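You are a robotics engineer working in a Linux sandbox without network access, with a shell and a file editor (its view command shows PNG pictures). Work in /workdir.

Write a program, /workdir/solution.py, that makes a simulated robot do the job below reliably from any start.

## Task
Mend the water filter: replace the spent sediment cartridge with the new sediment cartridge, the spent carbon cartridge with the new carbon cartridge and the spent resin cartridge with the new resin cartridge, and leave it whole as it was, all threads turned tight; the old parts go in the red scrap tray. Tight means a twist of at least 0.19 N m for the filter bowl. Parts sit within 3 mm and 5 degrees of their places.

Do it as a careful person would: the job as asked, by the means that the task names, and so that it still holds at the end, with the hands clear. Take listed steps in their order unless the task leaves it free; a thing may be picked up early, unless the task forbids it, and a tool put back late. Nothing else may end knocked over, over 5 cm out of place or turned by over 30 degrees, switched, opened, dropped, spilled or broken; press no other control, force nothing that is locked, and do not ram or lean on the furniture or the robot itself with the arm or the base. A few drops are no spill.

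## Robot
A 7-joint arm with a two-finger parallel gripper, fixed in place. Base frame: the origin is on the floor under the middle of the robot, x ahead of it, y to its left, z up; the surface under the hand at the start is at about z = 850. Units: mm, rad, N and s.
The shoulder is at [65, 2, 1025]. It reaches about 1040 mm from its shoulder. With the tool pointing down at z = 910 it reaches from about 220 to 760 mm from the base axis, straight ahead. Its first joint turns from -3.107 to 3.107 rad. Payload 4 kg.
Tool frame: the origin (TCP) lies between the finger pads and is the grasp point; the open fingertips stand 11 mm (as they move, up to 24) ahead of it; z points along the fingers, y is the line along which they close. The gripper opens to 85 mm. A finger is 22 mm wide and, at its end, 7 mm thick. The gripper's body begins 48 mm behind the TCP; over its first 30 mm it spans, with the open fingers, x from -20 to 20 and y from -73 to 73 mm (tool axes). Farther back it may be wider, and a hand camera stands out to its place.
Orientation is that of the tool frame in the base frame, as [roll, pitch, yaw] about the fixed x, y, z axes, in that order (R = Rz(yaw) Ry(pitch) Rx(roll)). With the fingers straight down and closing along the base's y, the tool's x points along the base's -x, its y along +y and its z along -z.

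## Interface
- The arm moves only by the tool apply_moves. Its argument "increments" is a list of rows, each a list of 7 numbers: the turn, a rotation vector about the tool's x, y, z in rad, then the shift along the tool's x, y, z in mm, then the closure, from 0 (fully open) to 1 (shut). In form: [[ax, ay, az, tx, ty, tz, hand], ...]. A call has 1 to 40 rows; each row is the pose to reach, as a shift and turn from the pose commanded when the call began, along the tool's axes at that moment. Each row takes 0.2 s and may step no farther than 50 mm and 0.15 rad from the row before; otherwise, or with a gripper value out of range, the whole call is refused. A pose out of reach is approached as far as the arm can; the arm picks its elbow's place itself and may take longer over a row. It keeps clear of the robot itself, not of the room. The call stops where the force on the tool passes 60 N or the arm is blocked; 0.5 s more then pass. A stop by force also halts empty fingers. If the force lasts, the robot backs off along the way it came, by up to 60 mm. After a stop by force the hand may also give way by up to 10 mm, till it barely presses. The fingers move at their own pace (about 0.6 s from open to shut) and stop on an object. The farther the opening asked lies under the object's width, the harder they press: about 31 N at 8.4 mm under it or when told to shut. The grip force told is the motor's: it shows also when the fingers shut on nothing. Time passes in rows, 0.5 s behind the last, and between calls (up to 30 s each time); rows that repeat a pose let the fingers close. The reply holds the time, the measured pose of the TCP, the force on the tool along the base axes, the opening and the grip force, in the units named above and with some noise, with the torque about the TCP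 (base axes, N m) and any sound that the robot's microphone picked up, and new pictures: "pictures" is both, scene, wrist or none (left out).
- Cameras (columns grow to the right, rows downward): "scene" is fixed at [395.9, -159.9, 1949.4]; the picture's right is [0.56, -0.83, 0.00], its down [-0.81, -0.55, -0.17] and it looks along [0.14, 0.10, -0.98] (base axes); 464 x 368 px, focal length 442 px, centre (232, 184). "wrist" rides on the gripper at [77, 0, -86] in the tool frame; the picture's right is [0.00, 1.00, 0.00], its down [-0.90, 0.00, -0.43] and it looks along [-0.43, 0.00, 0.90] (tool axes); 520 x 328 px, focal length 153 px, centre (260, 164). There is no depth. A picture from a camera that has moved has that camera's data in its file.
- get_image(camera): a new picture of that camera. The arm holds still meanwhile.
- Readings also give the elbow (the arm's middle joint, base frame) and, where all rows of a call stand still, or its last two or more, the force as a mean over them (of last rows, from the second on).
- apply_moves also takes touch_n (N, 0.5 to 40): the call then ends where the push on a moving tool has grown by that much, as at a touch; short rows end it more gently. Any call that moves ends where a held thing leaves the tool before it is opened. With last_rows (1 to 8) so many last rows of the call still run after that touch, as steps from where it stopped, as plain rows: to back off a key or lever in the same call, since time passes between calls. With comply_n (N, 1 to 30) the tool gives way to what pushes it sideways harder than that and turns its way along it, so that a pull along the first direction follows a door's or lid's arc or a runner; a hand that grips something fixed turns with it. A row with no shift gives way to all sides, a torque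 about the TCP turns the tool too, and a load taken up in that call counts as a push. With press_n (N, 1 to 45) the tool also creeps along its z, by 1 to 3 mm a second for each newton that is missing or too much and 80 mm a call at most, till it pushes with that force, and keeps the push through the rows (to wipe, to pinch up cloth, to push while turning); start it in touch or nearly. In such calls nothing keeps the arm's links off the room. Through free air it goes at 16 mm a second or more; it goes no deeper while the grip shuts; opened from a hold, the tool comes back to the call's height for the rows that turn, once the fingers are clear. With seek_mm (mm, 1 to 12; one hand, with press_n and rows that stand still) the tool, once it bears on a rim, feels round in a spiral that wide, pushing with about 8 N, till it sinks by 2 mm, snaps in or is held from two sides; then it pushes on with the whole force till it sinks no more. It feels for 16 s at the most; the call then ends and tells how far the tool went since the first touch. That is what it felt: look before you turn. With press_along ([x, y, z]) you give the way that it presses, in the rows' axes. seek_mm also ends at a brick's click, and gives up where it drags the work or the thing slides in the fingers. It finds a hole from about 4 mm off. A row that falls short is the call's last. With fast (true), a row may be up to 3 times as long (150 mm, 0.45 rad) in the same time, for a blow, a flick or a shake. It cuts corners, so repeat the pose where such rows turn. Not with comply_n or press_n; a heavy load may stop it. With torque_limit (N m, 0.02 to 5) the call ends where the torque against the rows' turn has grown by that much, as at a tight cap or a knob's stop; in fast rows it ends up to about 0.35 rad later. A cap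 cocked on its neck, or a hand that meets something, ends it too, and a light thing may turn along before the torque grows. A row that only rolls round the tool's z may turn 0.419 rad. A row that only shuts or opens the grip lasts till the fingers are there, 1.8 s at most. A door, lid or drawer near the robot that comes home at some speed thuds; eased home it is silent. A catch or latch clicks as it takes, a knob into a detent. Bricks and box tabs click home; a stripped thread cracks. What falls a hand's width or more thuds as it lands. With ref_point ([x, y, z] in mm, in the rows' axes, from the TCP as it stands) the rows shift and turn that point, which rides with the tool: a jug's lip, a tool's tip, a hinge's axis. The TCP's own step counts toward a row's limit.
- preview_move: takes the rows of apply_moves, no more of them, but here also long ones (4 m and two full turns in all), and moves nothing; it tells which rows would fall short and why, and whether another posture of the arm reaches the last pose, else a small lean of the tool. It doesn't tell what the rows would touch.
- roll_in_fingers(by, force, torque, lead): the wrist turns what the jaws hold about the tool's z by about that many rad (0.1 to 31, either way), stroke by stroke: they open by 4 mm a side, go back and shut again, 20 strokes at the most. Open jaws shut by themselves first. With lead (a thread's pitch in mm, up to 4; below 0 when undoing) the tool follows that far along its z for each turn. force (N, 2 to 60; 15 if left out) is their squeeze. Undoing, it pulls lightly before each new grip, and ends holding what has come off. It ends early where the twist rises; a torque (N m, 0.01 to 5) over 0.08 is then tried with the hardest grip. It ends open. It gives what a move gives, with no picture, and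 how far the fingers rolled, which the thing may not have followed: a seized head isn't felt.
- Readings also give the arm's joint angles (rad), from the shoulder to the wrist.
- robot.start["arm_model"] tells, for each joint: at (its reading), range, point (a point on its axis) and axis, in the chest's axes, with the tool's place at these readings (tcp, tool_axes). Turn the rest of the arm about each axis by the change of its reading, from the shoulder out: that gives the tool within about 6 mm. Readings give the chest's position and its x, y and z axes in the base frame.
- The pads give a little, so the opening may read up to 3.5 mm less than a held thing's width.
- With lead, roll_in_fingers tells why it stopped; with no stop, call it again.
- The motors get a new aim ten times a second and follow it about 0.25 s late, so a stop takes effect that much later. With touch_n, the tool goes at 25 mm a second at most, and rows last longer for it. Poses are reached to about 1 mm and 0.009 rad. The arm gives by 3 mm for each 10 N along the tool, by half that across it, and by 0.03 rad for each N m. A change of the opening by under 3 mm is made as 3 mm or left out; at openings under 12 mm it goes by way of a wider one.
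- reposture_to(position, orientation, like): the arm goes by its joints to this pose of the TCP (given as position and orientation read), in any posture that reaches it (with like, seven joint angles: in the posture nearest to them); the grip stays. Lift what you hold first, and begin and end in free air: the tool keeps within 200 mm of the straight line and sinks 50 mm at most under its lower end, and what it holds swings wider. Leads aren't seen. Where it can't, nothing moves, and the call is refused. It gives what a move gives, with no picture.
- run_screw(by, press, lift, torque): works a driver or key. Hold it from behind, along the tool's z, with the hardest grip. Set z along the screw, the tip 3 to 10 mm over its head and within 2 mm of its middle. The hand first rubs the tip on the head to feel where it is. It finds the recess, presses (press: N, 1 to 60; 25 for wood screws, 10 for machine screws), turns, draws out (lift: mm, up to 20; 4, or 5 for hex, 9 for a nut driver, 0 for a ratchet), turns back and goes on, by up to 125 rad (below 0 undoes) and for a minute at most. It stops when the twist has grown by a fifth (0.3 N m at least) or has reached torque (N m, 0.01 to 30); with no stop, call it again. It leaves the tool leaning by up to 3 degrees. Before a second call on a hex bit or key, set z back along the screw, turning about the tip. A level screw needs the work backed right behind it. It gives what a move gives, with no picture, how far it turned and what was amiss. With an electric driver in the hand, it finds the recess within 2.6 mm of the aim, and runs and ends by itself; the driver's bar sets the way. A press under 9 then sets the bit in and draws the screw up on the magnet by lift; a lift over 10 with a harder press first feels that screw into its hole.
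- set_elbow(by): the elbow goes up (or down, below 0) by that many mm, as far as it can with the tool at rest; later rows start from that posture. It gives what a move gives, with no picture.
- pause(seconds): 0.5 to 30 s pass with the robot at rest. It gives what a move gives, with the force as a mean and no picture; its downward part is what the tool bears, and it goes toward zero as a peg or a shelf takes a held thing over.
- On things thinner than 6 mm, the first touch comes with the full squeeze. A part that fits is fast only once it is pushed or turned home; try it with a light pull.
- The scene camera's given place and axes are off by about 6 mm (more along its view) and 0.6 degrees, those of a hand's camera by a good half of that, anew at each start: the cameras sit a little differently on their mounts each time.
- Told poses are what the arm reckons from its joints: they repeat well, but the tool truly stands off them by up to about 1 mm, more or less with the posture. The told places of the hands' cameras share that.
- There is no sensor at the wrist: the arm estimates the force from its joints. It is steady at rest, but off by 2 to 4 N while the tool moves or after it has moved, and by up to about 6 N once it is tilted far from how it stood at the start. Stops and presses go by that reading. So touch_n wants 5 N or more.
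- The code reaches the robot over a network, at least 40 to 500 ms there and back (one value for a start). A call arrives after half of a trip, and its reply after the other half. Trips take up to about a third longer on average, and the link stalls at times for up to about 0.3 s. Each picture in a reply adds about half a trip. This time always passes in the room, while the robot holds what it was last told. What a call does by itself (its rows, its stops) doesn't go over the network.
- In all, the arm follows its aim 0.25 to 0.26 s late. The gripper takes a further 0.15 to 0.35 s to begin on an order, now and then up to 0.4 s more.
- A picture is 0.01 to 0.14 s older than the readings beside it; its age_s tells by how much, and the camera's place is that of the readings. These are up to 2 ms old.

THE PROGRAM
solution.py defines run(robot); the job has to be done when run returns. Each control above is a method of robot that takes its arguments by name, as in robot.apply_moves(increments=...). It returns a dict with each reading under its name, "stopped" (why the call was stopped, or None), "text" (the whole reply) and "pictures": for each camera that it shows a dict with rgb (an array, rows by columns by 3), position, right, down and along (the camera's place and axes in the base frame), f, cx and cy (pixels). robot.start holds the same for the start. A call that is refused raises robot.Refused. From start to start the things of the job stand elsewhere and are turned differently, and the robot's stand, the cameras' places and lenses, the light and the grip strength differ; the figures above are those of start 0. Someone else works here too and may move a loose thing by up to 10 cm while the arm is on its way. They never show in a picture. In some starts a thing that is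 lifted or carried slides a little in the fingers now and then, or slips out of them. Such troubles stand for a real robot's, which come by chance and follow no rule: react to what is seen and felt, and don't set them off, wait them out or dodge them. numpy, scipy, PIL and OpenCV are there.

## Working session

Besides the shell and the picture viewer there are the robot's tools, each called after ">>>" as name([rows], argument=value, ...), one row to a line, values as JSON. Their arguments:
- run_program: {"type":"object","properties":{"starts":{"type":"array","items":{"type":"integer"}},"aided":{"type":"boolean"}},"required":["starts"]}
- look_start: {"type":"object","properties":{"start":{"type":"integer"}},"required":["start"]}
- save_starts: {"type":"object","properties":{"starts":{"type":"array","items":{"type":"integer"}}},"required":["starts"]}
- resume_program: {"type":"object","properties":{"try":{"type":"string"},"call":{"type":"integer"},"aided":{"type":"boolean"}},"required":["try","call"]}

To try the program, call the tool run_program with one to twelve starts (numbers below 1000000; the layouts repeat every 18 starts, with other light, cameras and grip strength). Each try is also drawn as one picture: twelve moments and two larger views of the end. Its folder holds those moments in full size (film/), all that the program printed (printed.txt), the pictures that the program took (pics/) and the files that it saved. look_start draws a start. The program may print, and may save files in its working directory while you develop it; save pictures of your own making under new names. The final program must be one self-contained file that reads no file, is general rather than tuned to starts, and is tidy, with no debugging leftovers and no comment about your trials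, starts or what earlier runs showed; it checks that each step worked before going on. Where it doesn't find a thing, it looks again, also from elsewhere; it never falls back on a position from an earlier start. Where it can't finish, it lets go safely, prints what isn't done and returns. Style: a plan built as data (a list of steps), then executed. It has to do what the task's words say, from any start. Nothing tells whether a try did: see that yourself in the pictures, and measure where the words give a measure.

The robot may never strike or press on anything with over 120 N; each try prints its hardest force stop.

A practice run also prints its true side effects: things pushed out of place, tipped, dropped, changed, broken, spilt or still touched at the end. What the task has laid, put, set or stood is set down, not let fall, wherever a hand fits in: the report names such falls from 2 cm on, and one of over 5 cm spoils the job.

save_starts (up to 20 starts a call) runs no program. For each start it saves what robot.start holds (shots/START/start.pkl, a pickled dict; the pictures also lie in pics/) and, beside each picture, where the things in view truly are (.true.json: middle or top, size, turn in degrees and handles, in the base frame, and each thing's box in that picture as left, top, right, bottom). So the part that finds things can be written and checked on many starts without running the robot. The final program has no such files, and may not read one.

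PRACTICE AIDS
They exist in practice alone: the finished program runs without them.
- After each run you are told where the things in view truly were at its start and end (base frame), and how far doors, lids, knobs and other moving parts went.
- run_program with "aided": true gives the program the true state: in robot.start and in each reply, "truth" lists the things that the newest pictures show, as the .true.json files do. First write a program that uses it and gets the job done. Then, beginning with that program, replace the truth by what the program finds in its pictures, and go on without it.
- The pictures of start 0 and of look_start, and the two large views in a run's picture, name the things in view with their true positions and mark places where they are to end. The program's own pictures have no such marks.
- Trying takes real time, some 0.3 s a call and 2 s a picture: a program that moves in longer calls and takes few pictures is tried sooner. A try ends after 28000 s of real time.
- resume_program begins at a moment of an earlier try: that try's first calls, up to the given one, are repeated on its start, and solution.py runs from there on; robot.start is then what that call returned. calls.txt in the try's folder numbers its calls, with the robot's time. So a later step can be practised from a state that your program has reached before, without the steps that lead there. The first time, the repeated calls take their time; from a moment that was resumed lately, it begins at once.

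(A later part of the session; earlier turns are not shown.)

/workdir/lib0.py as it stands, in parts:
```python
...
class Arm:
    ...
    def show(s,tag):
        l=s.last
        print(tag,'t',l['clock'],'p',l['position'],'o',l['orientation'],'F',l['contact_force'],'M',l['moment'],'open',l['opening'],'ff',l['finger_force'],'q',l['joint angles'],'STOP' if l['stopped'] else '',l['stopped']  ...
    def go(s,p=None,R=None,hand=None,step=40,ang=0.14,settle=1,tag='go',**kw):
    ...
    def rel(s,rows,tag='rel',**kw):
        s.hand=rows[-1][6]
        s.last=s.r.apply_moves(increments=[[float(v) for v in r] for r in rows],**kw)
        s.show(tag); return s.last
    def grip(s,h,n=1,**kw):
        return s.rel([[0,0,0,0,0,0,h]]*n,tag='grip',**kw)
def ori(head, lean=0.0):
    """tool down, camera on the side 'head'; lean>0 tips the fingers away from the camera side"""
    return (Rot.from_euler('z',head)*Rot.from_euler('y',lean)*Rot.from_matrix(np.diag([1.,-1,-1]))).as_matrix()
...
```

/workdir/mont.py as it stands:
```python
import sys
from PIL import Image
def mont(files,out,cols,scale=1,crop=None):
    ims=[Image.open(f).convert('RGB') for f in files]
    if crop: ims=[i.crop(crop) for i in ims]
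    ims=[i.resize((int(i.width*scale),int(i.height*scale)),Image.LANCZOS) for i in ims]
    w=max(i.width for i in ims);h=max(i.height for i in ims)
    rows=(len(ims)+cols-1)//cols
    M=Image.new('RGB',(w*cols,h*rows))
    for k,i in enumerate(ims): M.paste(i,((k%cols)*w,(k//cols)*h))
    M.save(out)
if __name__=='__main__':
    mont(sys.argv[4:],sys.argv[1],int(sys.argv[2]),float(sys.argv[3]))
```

View /workdir/v/a.png

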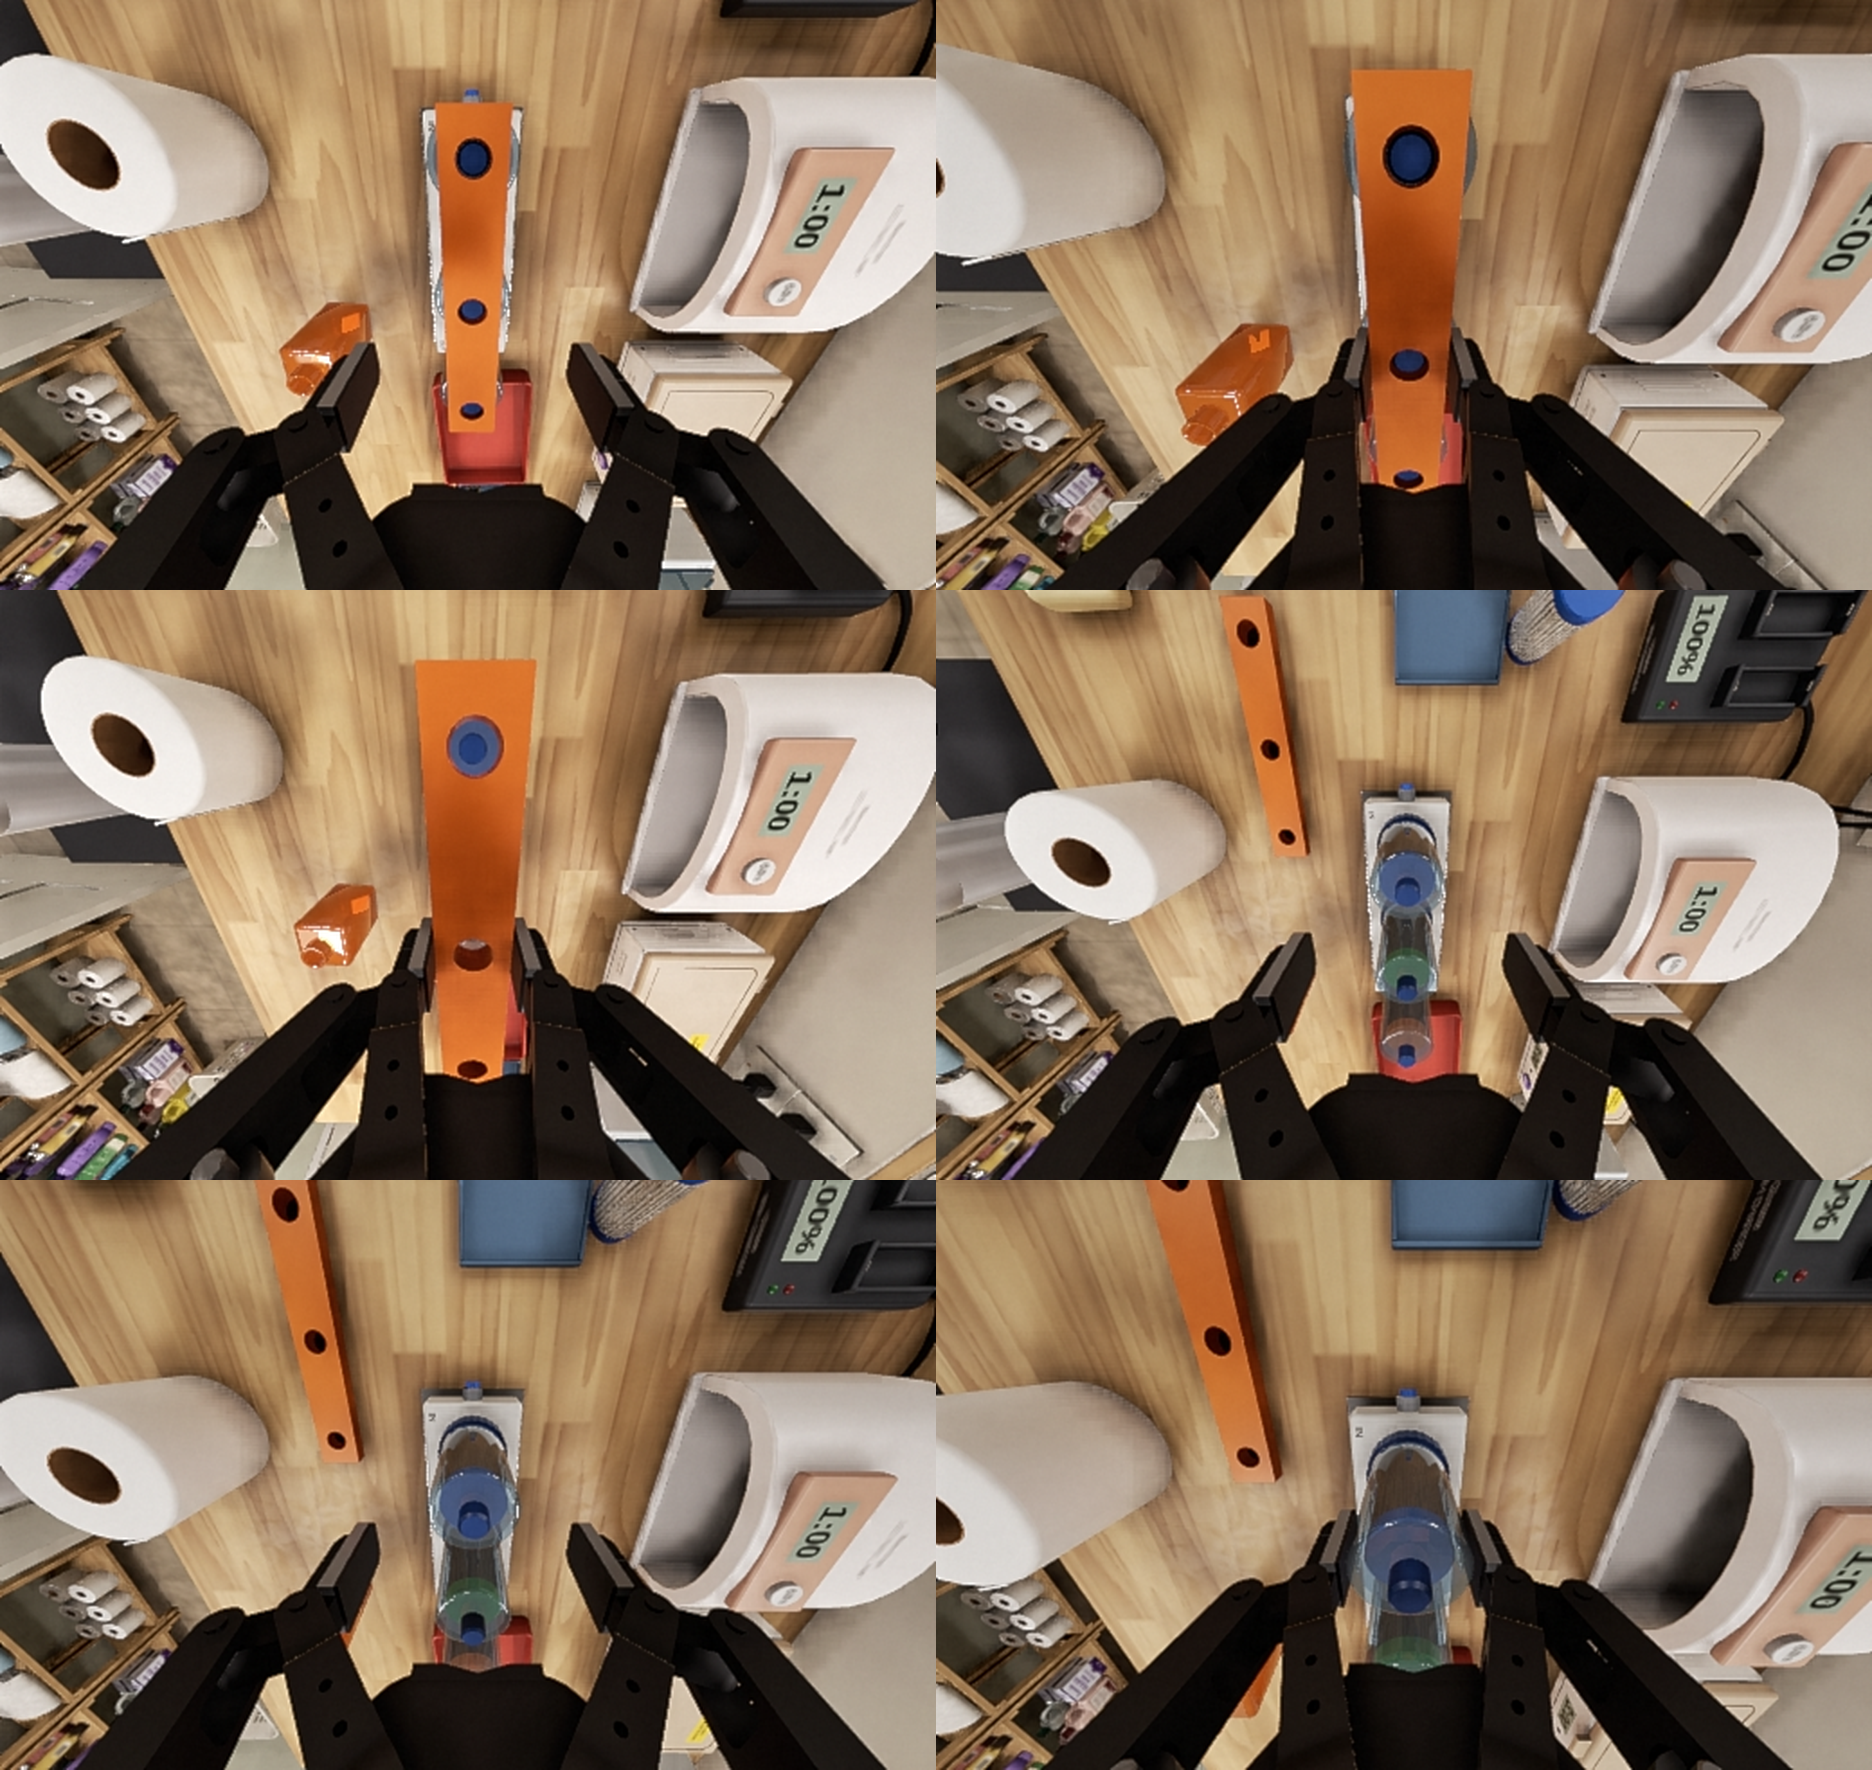

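```bash
cd /workdir; tail -4 runs/003_start0/calls.txt; cat lib0.py > solution.py; cat >> solution.py <<'E'
def tr(robot,names=('filter bowl','spent sediment cartridge','new sediment cartridge')):
    t=robot.get_image(camera='scene')['truth']
    print('   ',[(x['name'],x['centre'],x['yaw'],x['tilt']) for x in t if x['name'] in names])
def run(robot):
    a=Arm(robot)
    H=np.pi/2
    a.last=robot.roll_in_fingers(by=-18,force=30,lead=-3,torque=1.0); a.show('roll'); print(a.last['text'])
    tr(robot)
    if a.last['opening']>55: return
    a.hand=1
    p=a.p
    a.go(p+[0,0,20],a.R,step=5,pictures='wrist')
    a.go([585,38,1100],ori(H),step=20,pictures='wrist')
    a.go([460,-20,1100],ori(H),pictures='wrist')
    a.go([460,-30,965],ori(H),pictures='wrist')
    a.go([460,-30,930],ori(H),step=5,touch_n=6,settle=0,pictures='wrist')
    a.grip(0.1)
    a.go([460,-30,1060],ori(H),pictures='wrist')
    tr(robot)
    a.go([585,38,1060],ori(H),hand=0.25,pictures='wrist')
    a.go([585,38,972],ori(H),step=10,pictures='wrist')
    a.grip(1.0,pictures='wrist')
    for k in range(6):
        a.rel([[0,0,0,0,0,-3,1]]*3,tag='lift')
    a.go([585,38,1120],ori(H),pictures='wrist')
    a.go([605,-270,1120],ori(H),pictures='wrist')
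    a.go([605,-270,960],ori(H),pictures='wrist')
    a.go([605,-270,930],ori(H),step=5,touch_n=6,settle=0,pictures='wrist')
    a.grip(0.3)
    a.go([605,-270,1060],ori(H),pictures='wrist')
    tr(robot)
    a.go([585,38,1060],ori(H),hand=0.0,pictures='wrist')
    a.go([585,38,980],ori(H),hand=0.0,pictures='wrist')
    a.go([585,38,1060],ori(H),hand=0.0)
    a.go([585,38,1060],ori(0),hand=0.0,pictures='wrist')
    a.go([585,38,960],ori(0),hand=0.0,pictures='wrist')
    a.go([585,38,1060],ori(0),hand=0.0)
E
```

```text
27 50.2 s apply_moves
28 51.6 s apply_moves
29 93.2 s roll_in_fingers
30 93.3 s get_image
```

>>> resume_program(try="003_start0", call=29, aided=true)

```text
start 0: the program ran to its end; ended at 202 s after 32 calls; force stops 0; side effects: none; picture: runs/004_start0/film.png
truly, at the start (base frame, mm): water filter base middle [585.0, -44.0, 876.0], turned -90.0 degrees; new sediment cartridge middle [685.0, 203.0, 896.0], turned -127.0 degrees; new carbon cartridge middle [538.0, 329.0, 896.0], turned -125.0 degrees; new resin cartridge middle [719.0, 329.0, 896.0], turned -13.0 degrees; steady bar middle [585.0, -44.0, 995.0], turned -90.0 degrees; filter bowl middle [585.0, 38.0, 943.0], turned -90.0 degrees; filter bowl middle [585.0, -44.0, 943.0], turned -90.0 degrees; filter bowl middle [585.0, -126.0, 943.0], turned -90.0 degrees; spent sediment cartridge middle [585.0, 38.0, 932.0], turned -90.0 degrees; spent carbon cartridge middle [585.0, -44.0, 932.0], turned -90.0 degrees; spent resin cartridge middle [585.0, -126.0, 932.0], turned -90.0 degrees; red scrap tray top [605.0, -321.0, 854.0], turned -87.0 degrees; toilet roll middle [335.0, 40.0, 900.0], turned -77.0 degrees; empty shampoo bottle middle [435.0, -140.0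, 907.0], turned -93.0 degrees; guest soap middle [335.0, 240.0, 862.0], turned -88.0 degrees
truly, at the end (base frame, mm): water filter base middle [585.0, -44.0, 876.0], turned -90.0 degrees; new sediment cartridge middle [685.0, 203.0, 896.0], turned -127.0 degrees; new carbon cartridge middle [538.0, 329.0, 896.0], turned -125.0 degrees; new resin cartridge middle [719.0, 329.0, 896.0], turned -13.0 degrees; steady bar middle [460.0, 119.0, 858.0], turned -90.0 degrees; filter bowl middle [459.0, -29.0, 906.0], turned 91.0 degrees; filter bowl middle [585.0, -44.0, 943.0], turned -90.0 degrees; filter bowl middle [585.0, -126.0, 943.0], turned -90.0 degrees; spent sediment cartridge middle [604.0, -270.0, 900.0], turned -90.0 degrees; spent carbon cartridge middle [585.0, -44.0, 932.0], turned -90.0 degrees; spent resin cartridge middle [585.0, -126.0, 932.0], turned -90.0 degrees; red scrap tray top [605.0, -321.0, 854.0], turned -87.0 degrees; nail lamp start button middle [817.0, -51.0, 958.0], slid to -0.0 (shut 0.0, open 3.0); empty shampoo bottle middle [435.0, -140.0, 907.0], turned -93.0 degrees; toilet roll middle [335.0, 40.0, 900.0], turned -77.0 degrees; nail lamp middle [850.0, -15.0, 903.0], turned -90.0 degrees
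truly, parts that move: nail lamp start button slides from 0 (shut) to 3 (open) mm: -0 at the start, -0 to -0 on the way, -0 at the end; battery tester button slides from 0 (shut) to 3 (open) mm: -0 at the start, -0 to -0 on the way, -0 at the end; saturday lid of the weekly pill box turns from 0 (shut) to 120 (open) degrees: -0 at the start, -0 to -0 on the way, -0 at the end; friday lid of the weekly pill box turns from 0 (shut) to 120 (open) degrees: -0 at the start, -0 to -0 on the way, -0 at the end; uv sanitizer start button slides from 0 (shut) to 3 (open) mm: -0 at the start, -0 to -0 on the way, -0 at the end; uv sanitizer lid turns from 0 (shut) to 105 (open) degrees: -0 at the start, -0 to -0 on the way, -0 at the end
 1120.5] o [-3.14, 0.0, 1.574] F [-1.3, 0.4, -2.6] M [-0.24, -0.22, 0.05] open 37.4 ff 30.4 q [-0.11, 0.569, -0.403, 0.883, 0.215, 1.724, 1.374]  
go t 184.8 p [605.9, -270.2, 1120.3] o [-3.14, 0.002, 1.574] F [-0.5, 1.4, -1.3] M [-0.36, -0.07, 0.05] open 37.4 ff 30.7 q [-0.489, 0.915, -0.311, 0.185, 0.279, 2.051, 2.0]  
go t 186.7 p [604.9, -270.3, 959.7] o [-3.138, 0.002, 1.567] F [-0.2, 0.9, -2.6] M [-0.19, 0.04, -0.05] open 37.4 ff 30.9 q [-0.611, 0.82, -0.372, 0.937, 0.274, 1.428, 1.878]  
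go t 188.2 p [605.3, -270.3, 949.3] o [3.136, -0.004, 1.567] F [-0.3, 1.3, 0.2] M [-0.25, -0.05, 0.18] open 37.4 ff 31.4 q [-0.62, 0.824, -0.374, 0.965, 0.271, 1.391, 1.878] STOP stopped in row 4: the force on the tool changed by as much as was asked; the commanded pose now lies on the row's line, as far along as the tool got
grip t 189.6 p [605.2, -270.3, 949.3] o [3.136, -0.004, 1.567] F [-0.1, 1.1, -0.2] M [-0.25, -0.07, 0.18] open 59.3 ff 0.1 q [-0.62, 0.824, -0.374, 0.965, 0.271, 1.391, 1.878]  
go t 190.9 p [604.7, -269.0, 1060.2] o [-3.139, 0.002, 1.576] F [-1.8, 0.7, -1.6] M [-0.42, -0.27, 0.08] open 59.3 ff 0.1 q [-0.567, 0.808, -0.367, 0.63, 0.267, 1.733, 1.929]  
    [('new sediment cartridge', [685.0, 203.0, 896.0], -127.0, 0), ('filter bowl', [459.0, -29.0, 906.0], 91.0, 0), ('filter bowl', [585.0, -44.0, 943.0], -90.0, 0), ('filter bowl', [585.0, -126.0, 943.0], -90.0, 0), ('spent sediment cartridge', [604.0, -270.0, 900.0], -90.0, 0)]
go t 193.6 p [586.5, 38.4, 1059.1] o [-3.139, 0.004, 1.574] F [-0.2, -0.1, -0.6] M [0.02, 0.05, 0.02] open 85.0 ff 0.0 q [-0.138, 0.571, -0.412, 1.084, 0.222, 1.531, 1.349]  
go t 194.8 p [584.9, 37.4, 979.8] o [3.14, 0.0, 1.565] F [-0.1, 1.2, -0.9] M [-0.23, 0.13, -0.02] open 85.0 ff 0.1 q [-0.157, 0.602, -0.403, 1.29, 0.232, 1.295, 1.319]  
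go t 196.2 p [584.5, 38.3, 1060.4] o [3.14, 0.0, 1.565] F [-0.6, 0.8, -0.3] M [-0.25, -0.16, -0.05] open 85.0 ff 0.2 q [-0.141, 0.562, -0.41, 1.094, 0.213, 1.524, 1.346]  
go t 199.3 p [585.3, 38.2, 1059.2] o [-3.138, 0.002, 0.003] F [-0.9, 0.1, -1.3] M [-0.1, -0.1, 0.0] open 85.0 ff 0.1 q [0.035, 0.534, -0.061, 1.096, 0.028, 1.513, -0.086]  
go t 200.7 p [585.3, 37.6, 960.4] o [3.136, 0.0, 0.006] F [-0.9, 0.3, -0.4] M [-0.36, -0.14, 0.13] open 85.0 ff 0.0 q [0.038, 0.583, -0.058, 1.333, 0.038, 1.225, -0.094]  
go t 202.1 p [585.1, 37.4, 1060.6] o [-3.138, 0.0, -0.004] F [-0.6, 0.4, -1.6] M [-0.1, -0.12, 0.02] open 85.0 ff 0.0 q [0.037, 0.532, -0.056, 1.098, 0.024, 1.513, -0.091]
```

```bash
cd /workdir; R=runs/004_start0; grep -v "^\[{\|^chest\|^joint \|^elbow" $R/printed.txt | cut -c1-260 | head -42; ls $R/pics/*wrist.png | xargs -n1 basename | tr '\n' ' '; python3 mont.py v/a.png 2 1.8 $(ls $R/pics/*wrist.png | tail -4)
```

```text
roll t 154.2 p [586.8, 36.8, 992.9] o [-3.14, -0.004, -2.798] F [-0.7, 0.8, -1.3] M [-0.29, -0.08, 0.1] open 49.9 ff 30.2 q [-0.36, 0.707, -0.853, 1.239, 0.52, 1.419, 3.039] STOP it has come off its thread and is still held
clock: 154.2
position: [586.8, 36.8, 992.9]
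orientation: [-3.14, -0.004, -2.798]
contact_force: [-0.7, 0.8, -1.3]
moment: [-0.29, -0.08, 0.1]
opening: 49.9
finger_force: 30.2
fingers rolled: -11.345
strokes: 5
stopped: it has come off its thread and is still held
    [('new sediment cartridge', [685.0, 203.0, 896.0], -127.0, 0), ('filter bowl', [586.0, 37.0, 956.0], -159.0, 1), ('filter bowl', [585.0, -44.0, 943.0], -90.0, 0), ('filter bowl', [585.0, -126.0, 943.0], -90.0, 0), ('spent sediment cartridge', [585.0, 38.0,
go t 155.9 p [586.7, 37.6, 1012.4] o [-3.14, -0.004, -2.798] F [-0.9, 0.3, -2.4] M [-0.09, -0.18, -0.01] open 49.9 ff 31.0 q [-0.353, 0.693, -0.859, 1.194, 0.51, 1.47, 3.051]  
go t 159.5 p [584.7, 37.8, 1100.0] o [3.141, -0.002, 1.574] F [0.0, 0.5, -1.5] M [-0.15, 0.13, 0.13] open 49.9 ff 30.5 q [-0.133, 0.564, -0.426, 0.962, 0.222, 1.655, 1.361]  
go t 161.1 p [460.4, -20.0, 1100.0] o [-3.14, 0.005, 1.569] F [0.3, 1.1, -1.9] M [-0.21, 0.11, -0.03] open 49.9 ff 30.9 q [-0.384, 0.241, -0.442, 1.433, 0.108, 1.492, 1.513]  
go t 162.7 p [460.3, -30.0, 965.4] o [3.14, 0.0, 1.569] F [-1.0, 1.2, -1.5] M [-0.31, -0.13, 0.02] open 49.9 ff 30.2 q [-0.391, 0.335, -0.414, 1.761, 0.152, 1.075, 1.494]  
go t 164.7 p [460.4, -29.2, 943.0] o [3.14, 0.0, 1.569] F [-1.3, 0.1, -1.9] M [-0.15, -0.21, -0.08] open 49.9 ff 30.4 q [-0.38, 0.365, -0.407, 1.801, 0.168, 1.009, 1.477] STOP stopped in row 7: the force on the tool changed by as much as was asked; the command
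grip t 166.1 p [459.5, -30.1, 943.1] o [3.14, 0.0, 1.569] F [-1.0, -0.4, -1.3] M [-0.05, -0.17, -0.08] open 77.2 ff 0.1 q [-0.382, 0.363, -0.407, 1.803, 0.168, 1.009, 1.478]  
go t 167.5 p [460.5, -29.9, 1060.3] o [3.14, 0.0, 1.578] F [-0.8, 1.9, -0.5] M [-0.35, -0.1, 0.01] open 77.2 ff 0.2 q [-0.405, 0.253, -0.424, 1.545, 0.105, 1.365, 1.548]  
    [('new sediment cartridge', [685.0, 203.0, 896.0], -127.0, 0), ('filter bowl', [459.0, -29.0, 906.0], 91.0, 0), ('filter bowl', [585.0, -44.0, 943.0], -90.0, 0), ('filter bowl', [585.0, -126.0, 943.0], -90.0, 0), ('spent sediment cartridge', [585.0, 38.0, 
go t 169.2 p [584.8, 37.3, 1059.1] o [-3.14, -0.003, 1.568] F [-0.1, 0.1, -0.8] M [-0.08, 0.06, 0.08] open 64.0 ff 0.0 q [-0.143, 0.565, -0.41, 1.089, 0.211, 1.529, 1.351]  
go t 171.8 p [585.1, 38.2, 972.3] o [-3.14, -0.003, 1.568] F [-0.2, 0.7, -0.5] M [-0.2, -0.14, 0.04] open 64.0 ff 0.1 q [-0.155, 0.609, -0.4, 1.3, 0.23, 1.278, 1.323]  
grip t 173.7 p [585.1, 38.3, 972.7] o [-3.14, -0.003, 1.568] F [-0.3, 0.6, -0.1] M [-0.17, -0.13, 0.04] open 37.4 ff 30.5 q [-0.155, 0.609, -0.4, 1.3, 0.23, 1.279, 1.323]  
lift t 174.9 p [585.2, 38.3, 975.7] o [-3.142, -0.003, 1.568] F [-1.2, 0.3, -1.3] M [-0.02, -0.12, 0.01] open 37.4 ff 30.7 q [-0.155, 0.606, -0.4, 1.295, 0.229, 1.286, 1.323]  
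lift t 176.0 p [585.1, 38.2, 978.8] o [-3.142, -0.003, 1.568] F [-1.5, 1.1, -1.5] M [-0.32, -0.25, -0.15] open 37.4 ff 30.5 q [-0.155, 0.604, -0.4, 1.29, 0.229, 1.293, 1.325]  
lift t 177.2 p [585.0, 38.2, 981.1] o [-3.142, -0.003, 1.568] F [-0.7, 0.0, -0.4] M [-0.11, -0.17, -0.04] open 37.4 ff 30.8 q [-0.155, 0.602, -0.401, 1.283, 0.227, 1.302, 1.326]  
lift t 178.3 p [585.0, 38.1, 984.3] o [-3.142, -0.003, 1.568] F [-0.2, -0.1, -0.6] M [-0.01, -0.04, 0.01] open 37.4 ff 30.6 q [-0.155, 0.599, -0.401, 1.278, 0.225, 1.309, 1.326]  
lift t 179.5 p [584.9, 38.2, 987.7] o [-3.142, -0.003, 1.568] F [-0.1, 0.0, -2.0] M [-0.08, -0.07, 0.05] open 37.4 ff 31.2 q [-0.155, 0.597, -0.401, 1.271, 0.225, 1.318, 1.328]  
lift t 180.7 p [585.0, 38.2, 990.6] o [-3.142, -0.003, 1.568] F [0.1, 0.0, -2.4] M [-0.03, -0.09, -0.05] open 37.4 ff 31.0 q [-0.155, 0.595, -0.401, 1.264, 0.223, 1.326, 1.328]  
go t 182.2 p [584.9, 38.4, 1120.5] o [-3.14, 0.0, 1.574] F [-1.3, 0.4, -2.6] M [-0.24, -0.22, 0.05] open 37.4 ff 30.4 q [-0.11, 0.569, -0.403, 0.883, 0.215, 1.724, 1.374]  
go t 184.8 p [605.9, -270.2, 1120.3] o [-3.14, 0.002, 1.574] F [-0.5, 1.4, -1.3] M [-0.36, -0.07, 0.05] open 37.4 ff 30.7 q [-0.489, 0.915, -0.311, 0.185, 0.279, 2.051, 2.0]  
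go t 186.7 p [604.9, -270.3, 959.7] o [-3.138, 0.002, 1.567] F [-0.2, 0.9, -2.6] M [-0.19, 0.04, -0.05] open 37.4 ff 30.9 q [-0.611, 0.82, -0.372, 0.937, 0.274, 1.428, 1.878]  
go t 188.2 p [605.3, -270.3, 949.3] o [3.136, -0.004, 1.567] F [-0.3, 1.3, 0.2] M [-0.25, -0.05, 0.18] open 37.4 ff 31.4 q [-0.62, 0.824, -0.374, 0.965, 0.271, 1.391, 1.878] STOP stopped in row 4: the force on the tool changed by as much as was asked; the comm
grip t 189.6 p [605.2, -270.3, 949.3] o [3.136, -0.004, 1.567] F [-0.1, 1.1, -0.2] M [-0.25, -0.07, 0.18] open 59.3 ff 0.1 q [-0.62, 0.824, -0.374, 0.965, 0.271, 1.391, 1.878]  
go t 190.9 p [604.7, -269.0, 1060.2] o [-3.139, 0.002, 1.576] F [-1.8, 0.7, -1.6] M [-0.42, -0.27, 0.08] open 59.3 ff 0.1 q [-0.567, 0.808, -0.367, 0.63, 0.267, 1.733, 1.929]  
    [('new sediment cartridge', [685.0, 203.0, 896.0], -127.0, 0), ('filter bowl', [459.0, -29.0, 906.0], 91.0, 0), ('filter bowl', [585.0, -44.0, 943.0], -90.0, 0), ('filter bowl', [585.0, -126.0, 943.0], -90.0, 0), ('spent sediment cartridge', [604.0, -270.0
go t 193.6 p [586.5, 38.4, 1059.1] o [-3.139, 0.004, 1.574] F [-0.2, -0.1, -0.6] M [0.02, 0.05, 0.02] open 85.0 ff 0.0 q [-0.138, 0.571, -0.412, 1.084, 0.222, 1.531, 1.349]  
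go t 194.8 p [584.9, 37.4, 979.8] o [3.14, 0.0, 1.565] F [-0.1, 1.2, -0.9] M [-0.23, 0.13, -0.02] open 85.0 ff 0.1 q [-0.157, 0.602, -0.403, 1.29, 0.232, 1.295, 1.319]  
go t 196.2 p [584.5, 38.3, 1060.4] o [3.14, 0.0, 1.565] F [-0.6, 0.8, -0.3] M [-0.25, -0.16, -0.05] open 85.0 ff 0.2 q [-0.141, 0.562, -0.41, 1.094, 0.213, 1.524, 1.346]  
go t 199.3 p [585.3, 38.2, 1059.2] o [-3.138, 0.002, 0.003] F [-0.9, 0.1, -1.3] M [-0.1, -0.1, 0.0] open 85.0 ff 0.1 q [0.035, 0.534, -0.061, 1.096, 0.028, 1.513, -0.086]  
go t 200.7 p [585.3, 37.6, 960.4] o [3.136, 0.0, 0.006] F [-0.9, 0.3, -0.4] M [-0.36, -0.14, 0.13] open 85.0 ff 0.0 q [0.038, 0.583, -0.058, 1.333, 0.038, 1.225, -0.094]  
go t 202.1 p [585.1, 37.4, 1060.6] o [-3.138, 0.0, -0.004] F [-0.6, 0.4, -1.6] M [-0.1, -0.12, 0.02] open 85.0 ff 0.0 q [0.037, 0.532, -0.056, 1.098, 0.024, 1.513, -0.091]  
043_wrist.png 044_wrist.png 045_wrist.png 046_wrist.png 048_wrist.png 050_wrist.png 052_wrist.png 053_wrist.png 054_wrist.png 062_wrist.png 063_wrist.png 064_wrist.png 066_wrist.png 068_wrist.png 070_wrist.png 071_wrist.png 073_wrist.png 074_wrist.png 
```

View /workdir/v/a.png

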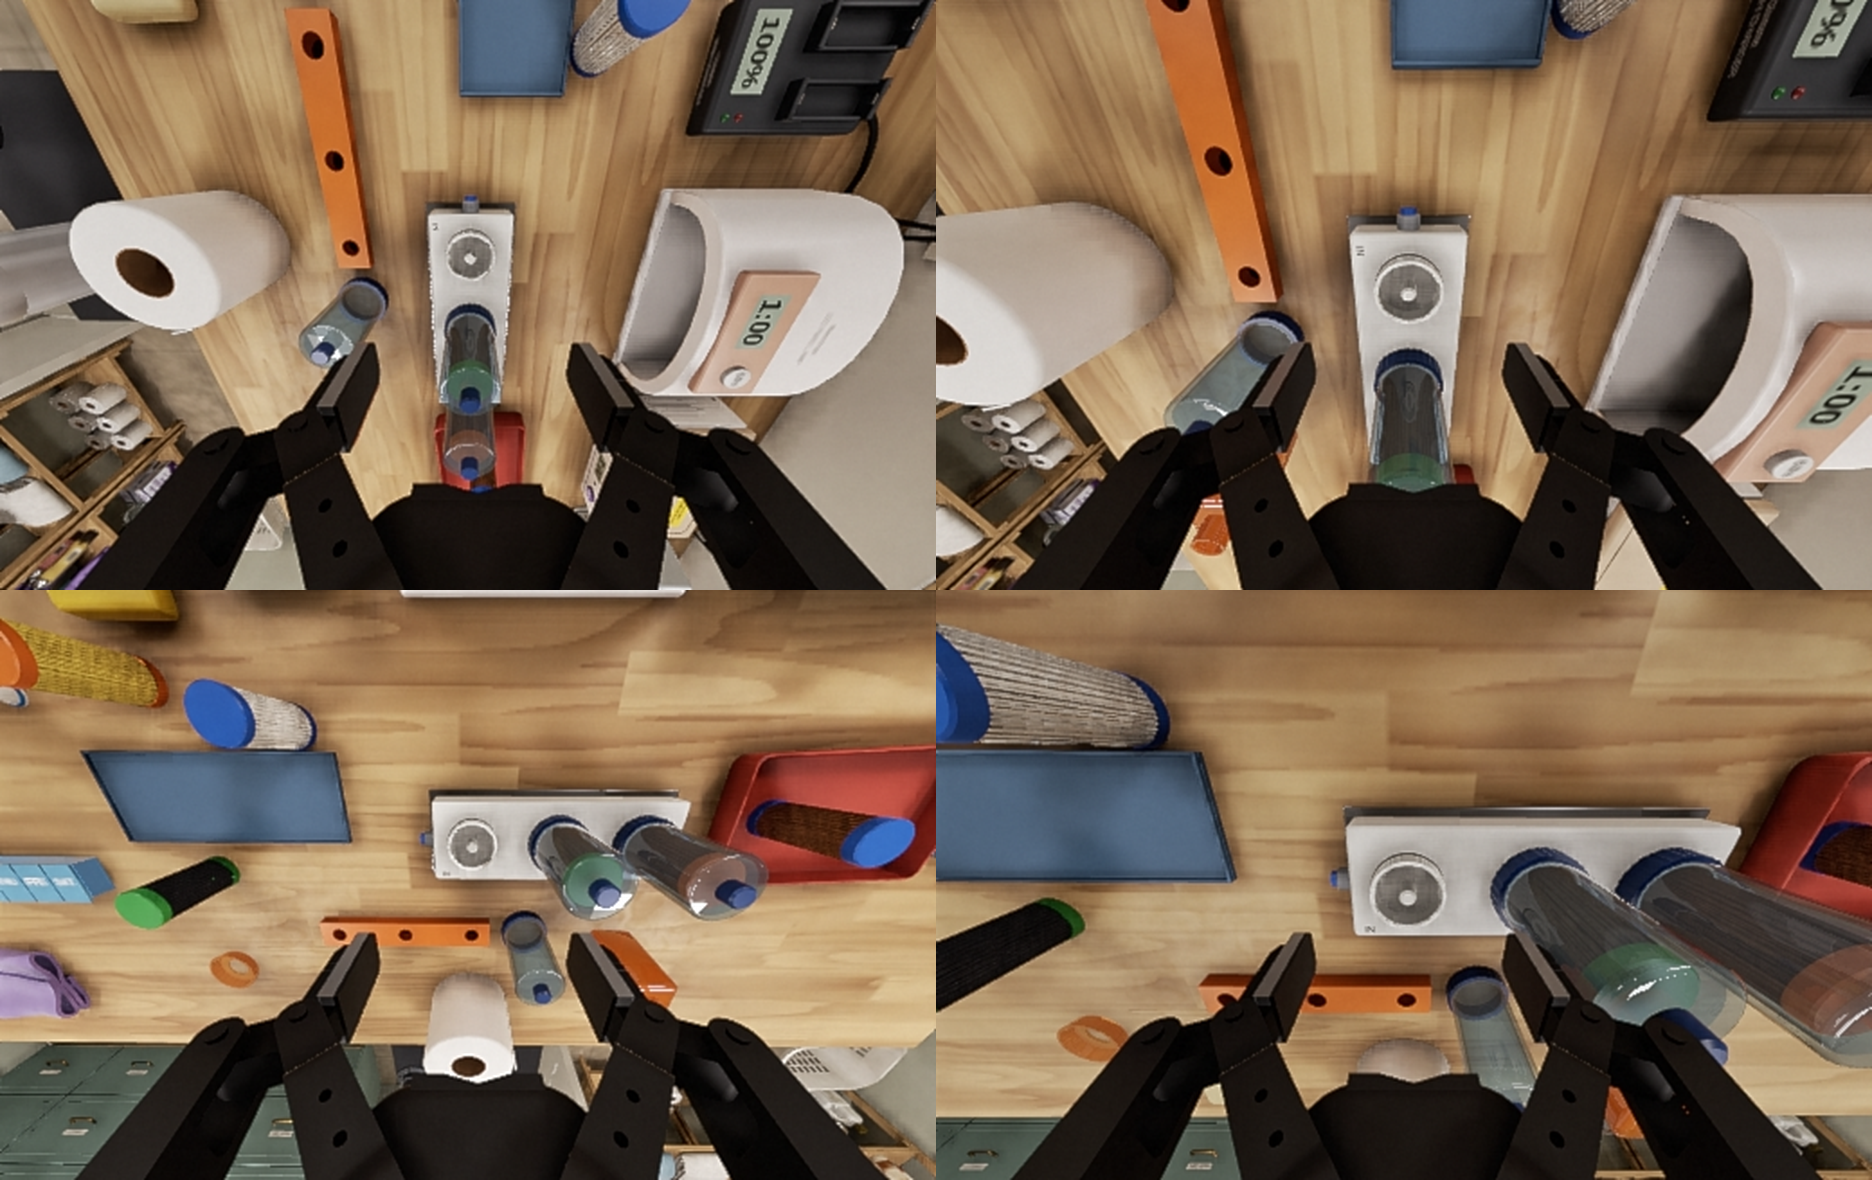

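```bash
cd /workdir; P=runs/004_start0/pics; python3 -c "
from mont import mont
mont(['$P/%03d_wrist.png'%i for i in (71,74,44,46,52,53,62,64)],'v/a.png',4,4,(200,110,320,290))"
```

```text
(no output)
```

View /workdir/v/a.png

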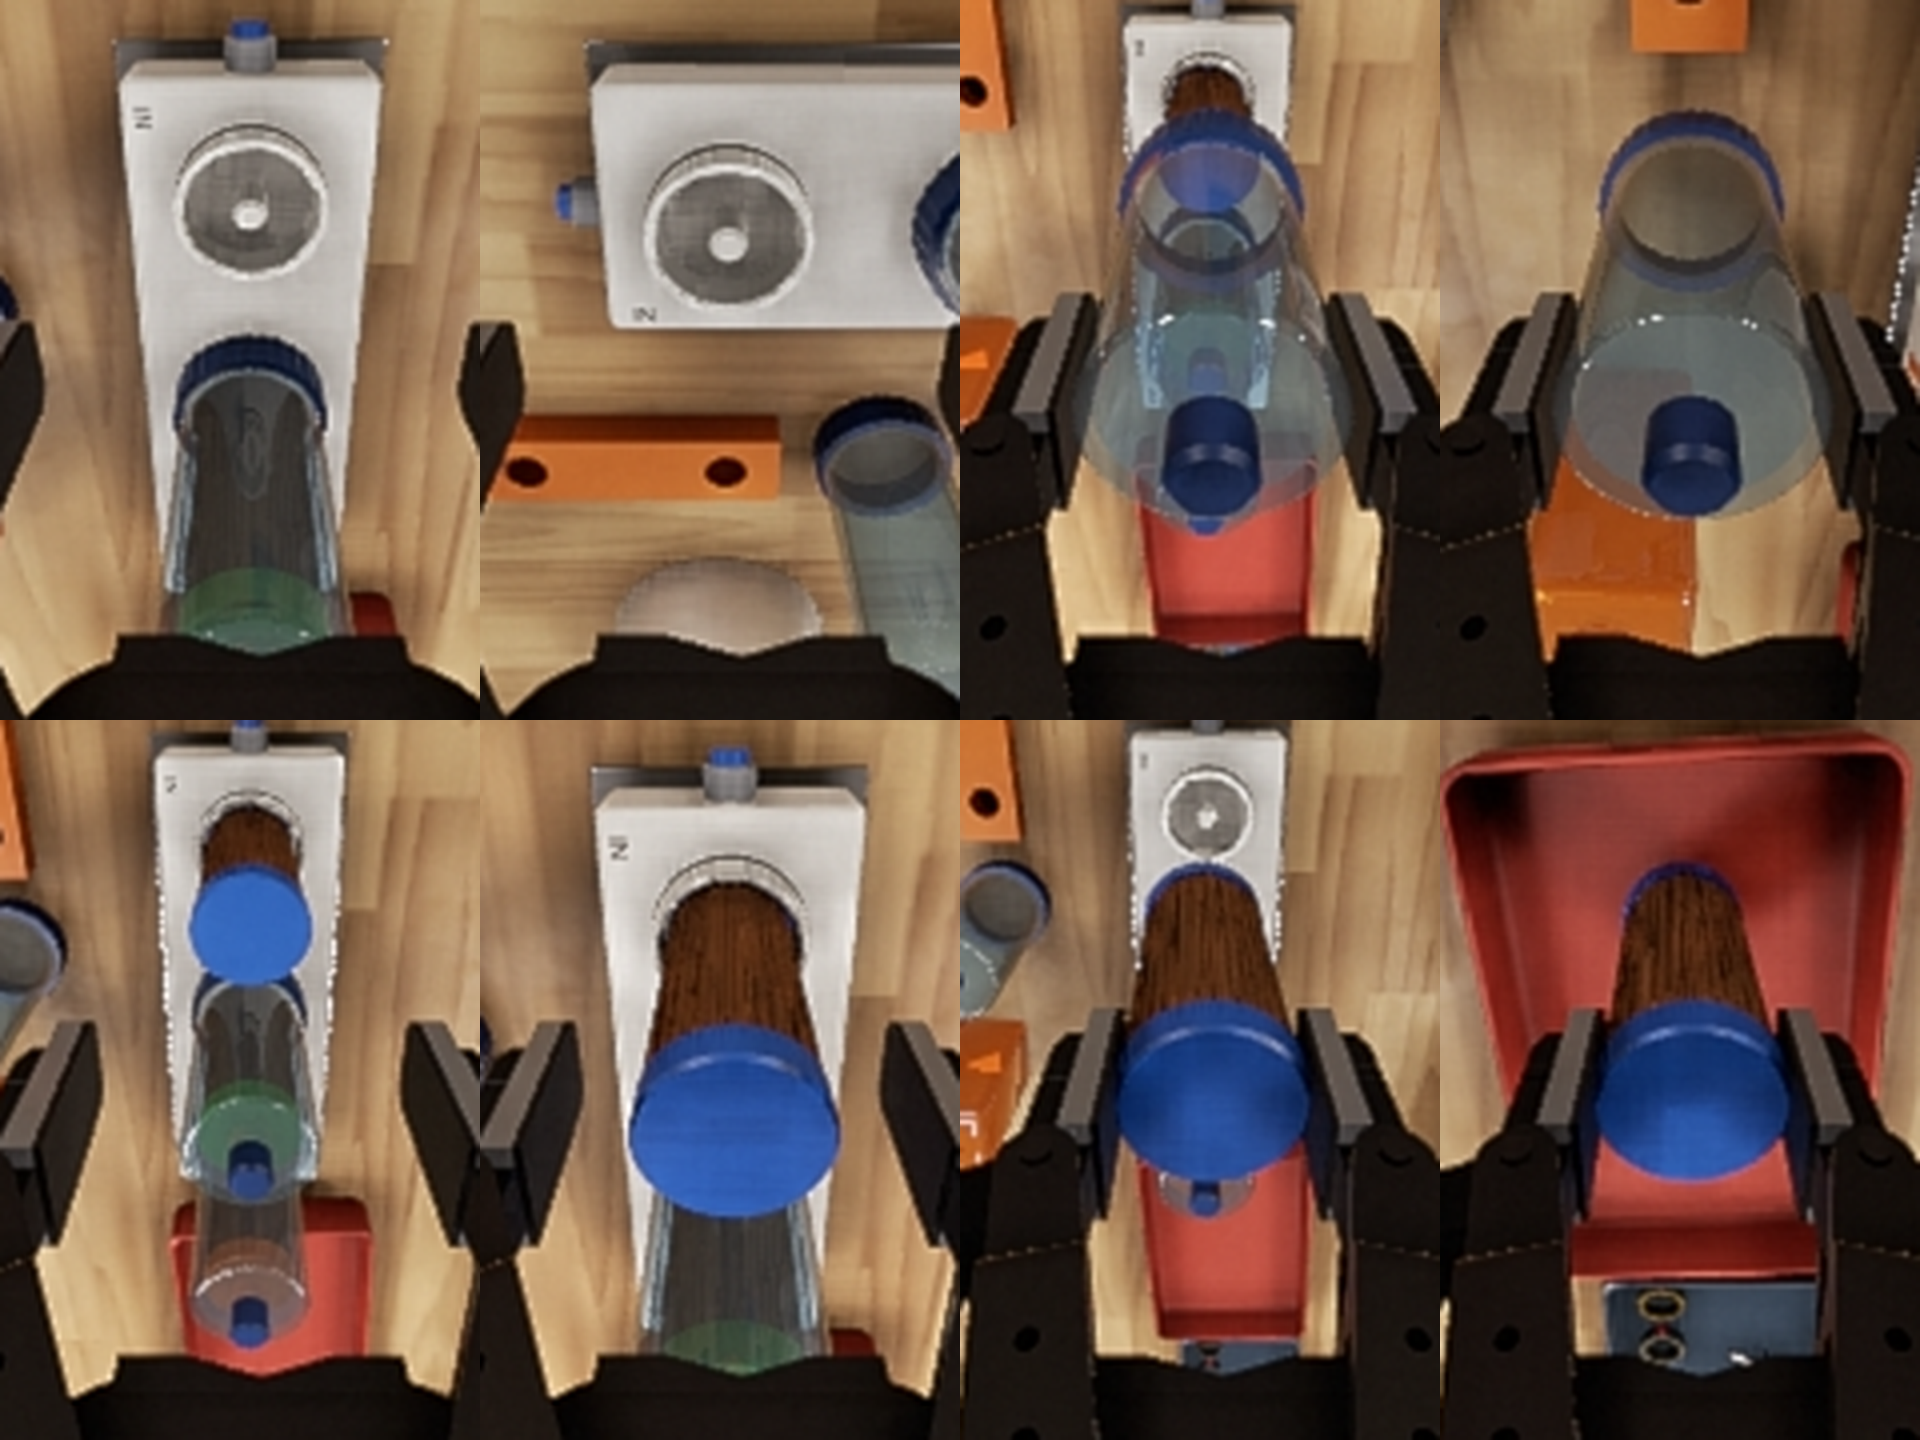

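```bash
cd /workdir; tail -2 runs/004_start0/calls.txt; sed -i "s/'q',l\['joint angles'\],/'q',[round(v,2) for v in l['joint angles']],/" lib0.py; cat >> lib0.py <<'E'
def tr(robot,names=('filter bowl','new sediment cartridge')):
    t=robot.get_image(camera='scene')['truth']
    print('   ',[(x['name'][:8],x['centre'],x['yaw'],x['tilt']) for x in t if x['name'] in names])
def txt(a): print('      |',' | '.join(l for l in a.last['text'].split('\n') if not l.startswith(('chest','joint a','elbow','posit','orient','clock','contact','moment','opening','finger_f'))))
E
cat lib0.py > solution.py; cat >> solution.py <<'E'
def run(robot):
    a=Arm(robot)
    H=np.pi/2
    a.go([660,190,1000],ori(0),hand=0,pictures='wrist')
    a.go([685,203,980],ori(0),hand=0,pictures='wrist')
    a.go([685,203,936],ori(0),step=10,pictures='wrist')
    a.grip(1.0,pictures='wrist')
    a.go([680,200,1000],ori(0),pictures='wrist')
    a.go([585,38,1030],ori(H),pictures='wrist')
    a.go([585,38,995],ori(H),pictures='wrist')
    a.go([585,38,965],ori(H),step=3,touch_n=8,settle=0,pictures='wrist'); txt(a)
    a.rel([[0,0,0,0,0,0,1]]*8,press_n=15); txt(a)
    tr(robot)
    a.grip(0.2)
    a.go([585,38,1060],ori(H),pictures='wrist')
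    tr(robot)
    a.go([459.5,-29.5,1060],ori(H),hand=0,pictures='wrist')
    a.go([459.5,-29.5,990],ori(H),hand=0,pictures='wrist')
    a.go([459.5,-29.5,940],ori(H),step=10)
    a.grip(1.0,pictures='wrist')
    a.go([459.5,-29.5,1090],ori(H))
    a.go([585,38,1090],ori(H),pictures='wrist')
    a.go([585,38,1000],ori(H),step=5,touch_n=8,settle=0,pictures='wrist')
    a.go([585,38,970],ori(H),step=3,touch_n=8,settle=0,pictures='wrist'); txt(a)
    a.rel([[0,0,0,0,0,0,1]]*8,press_n=8); txt(a)
    tr(robot)
    for k in range(3):
        a.last=robot.roll_in_fingers(by=25,force=30,lead=3,torque=0.35); a.show('roll'); txt(a)
        tr(robot)
        if a.last['stopped']: break
E
```

```text
60 200.7 s apply_moves
61 202.1 s apply_moves
```

>>> resume_program(try="004_start0", call=61, aided=true)

```text
start 0: the program ran to its end; ended at 316 s after 25 calls; force stops 0; side effects: none; picture: runs/005_start0/film.png
truly, at the start (base frame, mm): water filter base middle [585.0, -44.0, 876.0], turned -90.0 degrees; new sediment cartridge middle [685.0, 203.0, 896.0], turned -127.0 degrees; new carbon cartridge middle [538.0, 329.0, 896.0], turned -125.0 degrees; new resin cartridge middle [719.0, 329.0, 896.0], turned -13.0 degrees; steady bar middle [585.0, -44.0, 995.0], turned -90.0 degrees; filter bowl middle [585.0, 38.0, 943.0], turned -90.0 degrees; filter bowl middle [585.0, -44.0, 943.0], turned -90.0 degrees; filter bowl middle [585.0, -126.0, 943.0], turned -90.0 degrees; spent sediment cartridge middle [585.0, 38.0, 932.0], turned -90.0 degrees; spent carbon cartridge middle [585.0, -44.0, 932.0], turned -90.0 degrees; spent resin cartridge middle [585.0, -126.0, 932.0], turned -90.0 degrees; red scrap tray top [605.0, -321.0, 854.0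], turned -87.0 degrees; toilet roll middle [335.0, 40.0, 900.0], turned -77.0 degrees; empty shampoo bottle middle [435.0, -140.0, 907.0], turned -93.0 degrees; guest soap middle [335.0, 240.0, 862.0], turned -88.0 degrees
truly, at the end (base frame, mm): water filter base middle [585.0, -44.0, 876.0], turned -90.0 degrees; new sediment cartridge middle [584.0, 39.0, 932.0], turned -36.0 degrees; new carbon cartridge middle [538.0, 329.0, 896.0], turned -125.0 degrees; new resin cartridge middle [719.0, 329.0, 896.0], turned -13.0 degrees; steady bar middle [460.0, 119.0, 858.0], turned -90.0 degrees; filter bowl middle [585.0, 38.0, 943.0], turned -87.0 degrees; filter bowl middle [585.0, -44.0, 943.0], turned -90.0 degrees; filter bowl middle [585.0, -126.0, 943.0], turned -90.0 degrees; spent sediment cartridge middle [606.0, -270.0, 900.0], turned -90.0 degrees; spent carbon cartridge middle [585.0, -44.0, 932.0], turned -90.0 degrees; spent resin cartridge middle [585.0, -126.0, 932.0], turned -90.0 degrees; red scrap tray top [605.0, -321.0, 854.0], turned -87.0 degrees; empty shampoo bottle middle [435.0, -140.0, 907.0], turned -93.0 degrees; nail lamp start button middle [817.0, -51.0, 958.0], slid to -0.0 (shut 0.0, open 3.0); toilet roll middle [335.0, 40.0, 900.0], turned -77.0 degrees; new cartridge tray middle [620.0, 290.0, 854.0], turned -90.0 degrees
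truly, parts that move: nail lamp start button slides from 0 (shut) to 3 (open) mm: -0 at the start, -0 to -0 on the way, -0 at the end; uv sanitizer start button slides from 0 (shut) to 3 (open) mm: -0 at the start, -0 to -0 on the way, -0 at the end; uv sanitizer lid turns from 0 (shut) to 105 (open) degrees: -0 at the start, -0 to -0 on the way, -0 at the end; battery tester button slides from 0 (shut) to 3 (open) mm: -0 at the start, -0 to -0 on the way, -0 at the end
 F [-0.3, 1.7, -1.7] M [-0.34, -0.08, -0.1] open 85.0 ff 0.1 q [-0.4, 0.31, -0.43, 1.71, 0.14, 1.16, 1.5]  
go t 227.9 p [459.7, -29.5, 940.1] o [-3.14, 0.002, 1.578] F [0.3, 0.5, -0.4] M [-0.24, 0.13, 0.0] open 85.0 ff 0.1 q [-0.39, 0.37, -0.42, 1.8, 0.18, 1.0, 1.48]  
grip t 230.0 p [459.7, -29.6, 940.4] o [-3.14, 0.002, 1.578] F [0.3, 0.8, -0.6] M [-0.19, 0.1, 0.09] open 49.9 ff 30.6 q [-0.39, 0.37, -0.42, 1.8, 0.18, 1.0, 1.48]  
go t 231.6 p [459.2, -29.4, 1089.8] o [3.142, -0.005, 1.569] F [0.2, 0.2, -1.7] M [-0.15, -0.05, -0.04] open 49.9 ff 30.1 q [-0.41, 0.24, -0.43, 1.46, 0.1, 1.46, 1.55]  
go t 233.2 p [585.1, 37.9, 1089.3] o [-3.142, 0.002, 1.567] F [-0.8, 0.9, -1.0] M [-0.17, -0.21, 0.02] open 49.9 ff 30.6 q [-0.13, 0.56, -0.42, 1.0, 0.22, 1.62, 1.35]  
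go t 237.4 p [585.5, 37.7, 1000.1] o [-3.142, 0.002, 1.576] F [-1.3, 0.8, -2.5] M [-0.27, -0.26, -0.02] open 49.9 ff 30.5 q [-0.16, 0.59, -0.41, 1.24, 0.24, 1.36, 1.33]  
go t 239.8 p [585.1, 37.4, 984.4] o [-3.142, 0.002, 1.567] F [0.7, 0.0, -0.1] M [-0.05, 0.05, -0.04] open 49.9 ff 30.3 q [-0.16, 0.6, -0.41, 1.28, 0.24, 1.31, 1.32] STOP stopped in row 9: the force on the tool changed by as much as was asked; the commanded pose now lies on the row's line, as far along as the tool got
      | joints allow a turn about the tool's z of: [5.236, -2.269] | stopped in row 9: the force on the tool changed by as much as was asked; the commanded pose now lies on the row's line, as far along as the tool got
rel t 242.0 p [585.0, 37.5, 984.4] o [3.14, 0.003, 1.567] F [0.6, -1.4, 7.7] M [-0.05, 0.23, -0.01] open 49.9 ff 30.9 q [-0.16, 0.6, -0.41, 1.28, 0.24, 1.31, 1.32]  
      | mean force: [0.62, -1.27, 6.79] | joints allow a turn about the tool's z of: [5.236, -2.269]
    [('new sedi', [584.0, 39.0, 932.0], -36.0, 0), ('filter b', [585.0, 38.0, 950.0], 90.0, 0), ('filter b', [585.0, -44.0, 943.0], -90.0, 0), ('filter b', [585.0, -126.0, 943.0], -90.0, 0)]
roll t 316.0 p [585.7, 37.7, 977.2] o [3.129, 0.016, -0.537] F [-1.6, 0.0, -0.4] M [-0.05, -0.07, 0.01] open 74.1 ff 0.1 q [0.13, 0.58, 0.1, 1.28, -0.06, 1.3, -0.56] STOP the twist at the wrist rose to the torque asked for
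      | mean force: [-1.17, -0.05, -0.78] | fingers rolled: 15.429 | strokes: 7 | stopped: the twist at the wrist rose to the torque asked for
    [('new sedi', [584.0, 39.0, 932.0], -36.0, 0), ('filter b', [585.0, 38.0, 943.0], -87.0, 0), ('filter b', [585.0, -44.0, 943.0], -90.0, 0), ('filter b', [585.0, -126.0, 943.0], -90.0, 0)]
```

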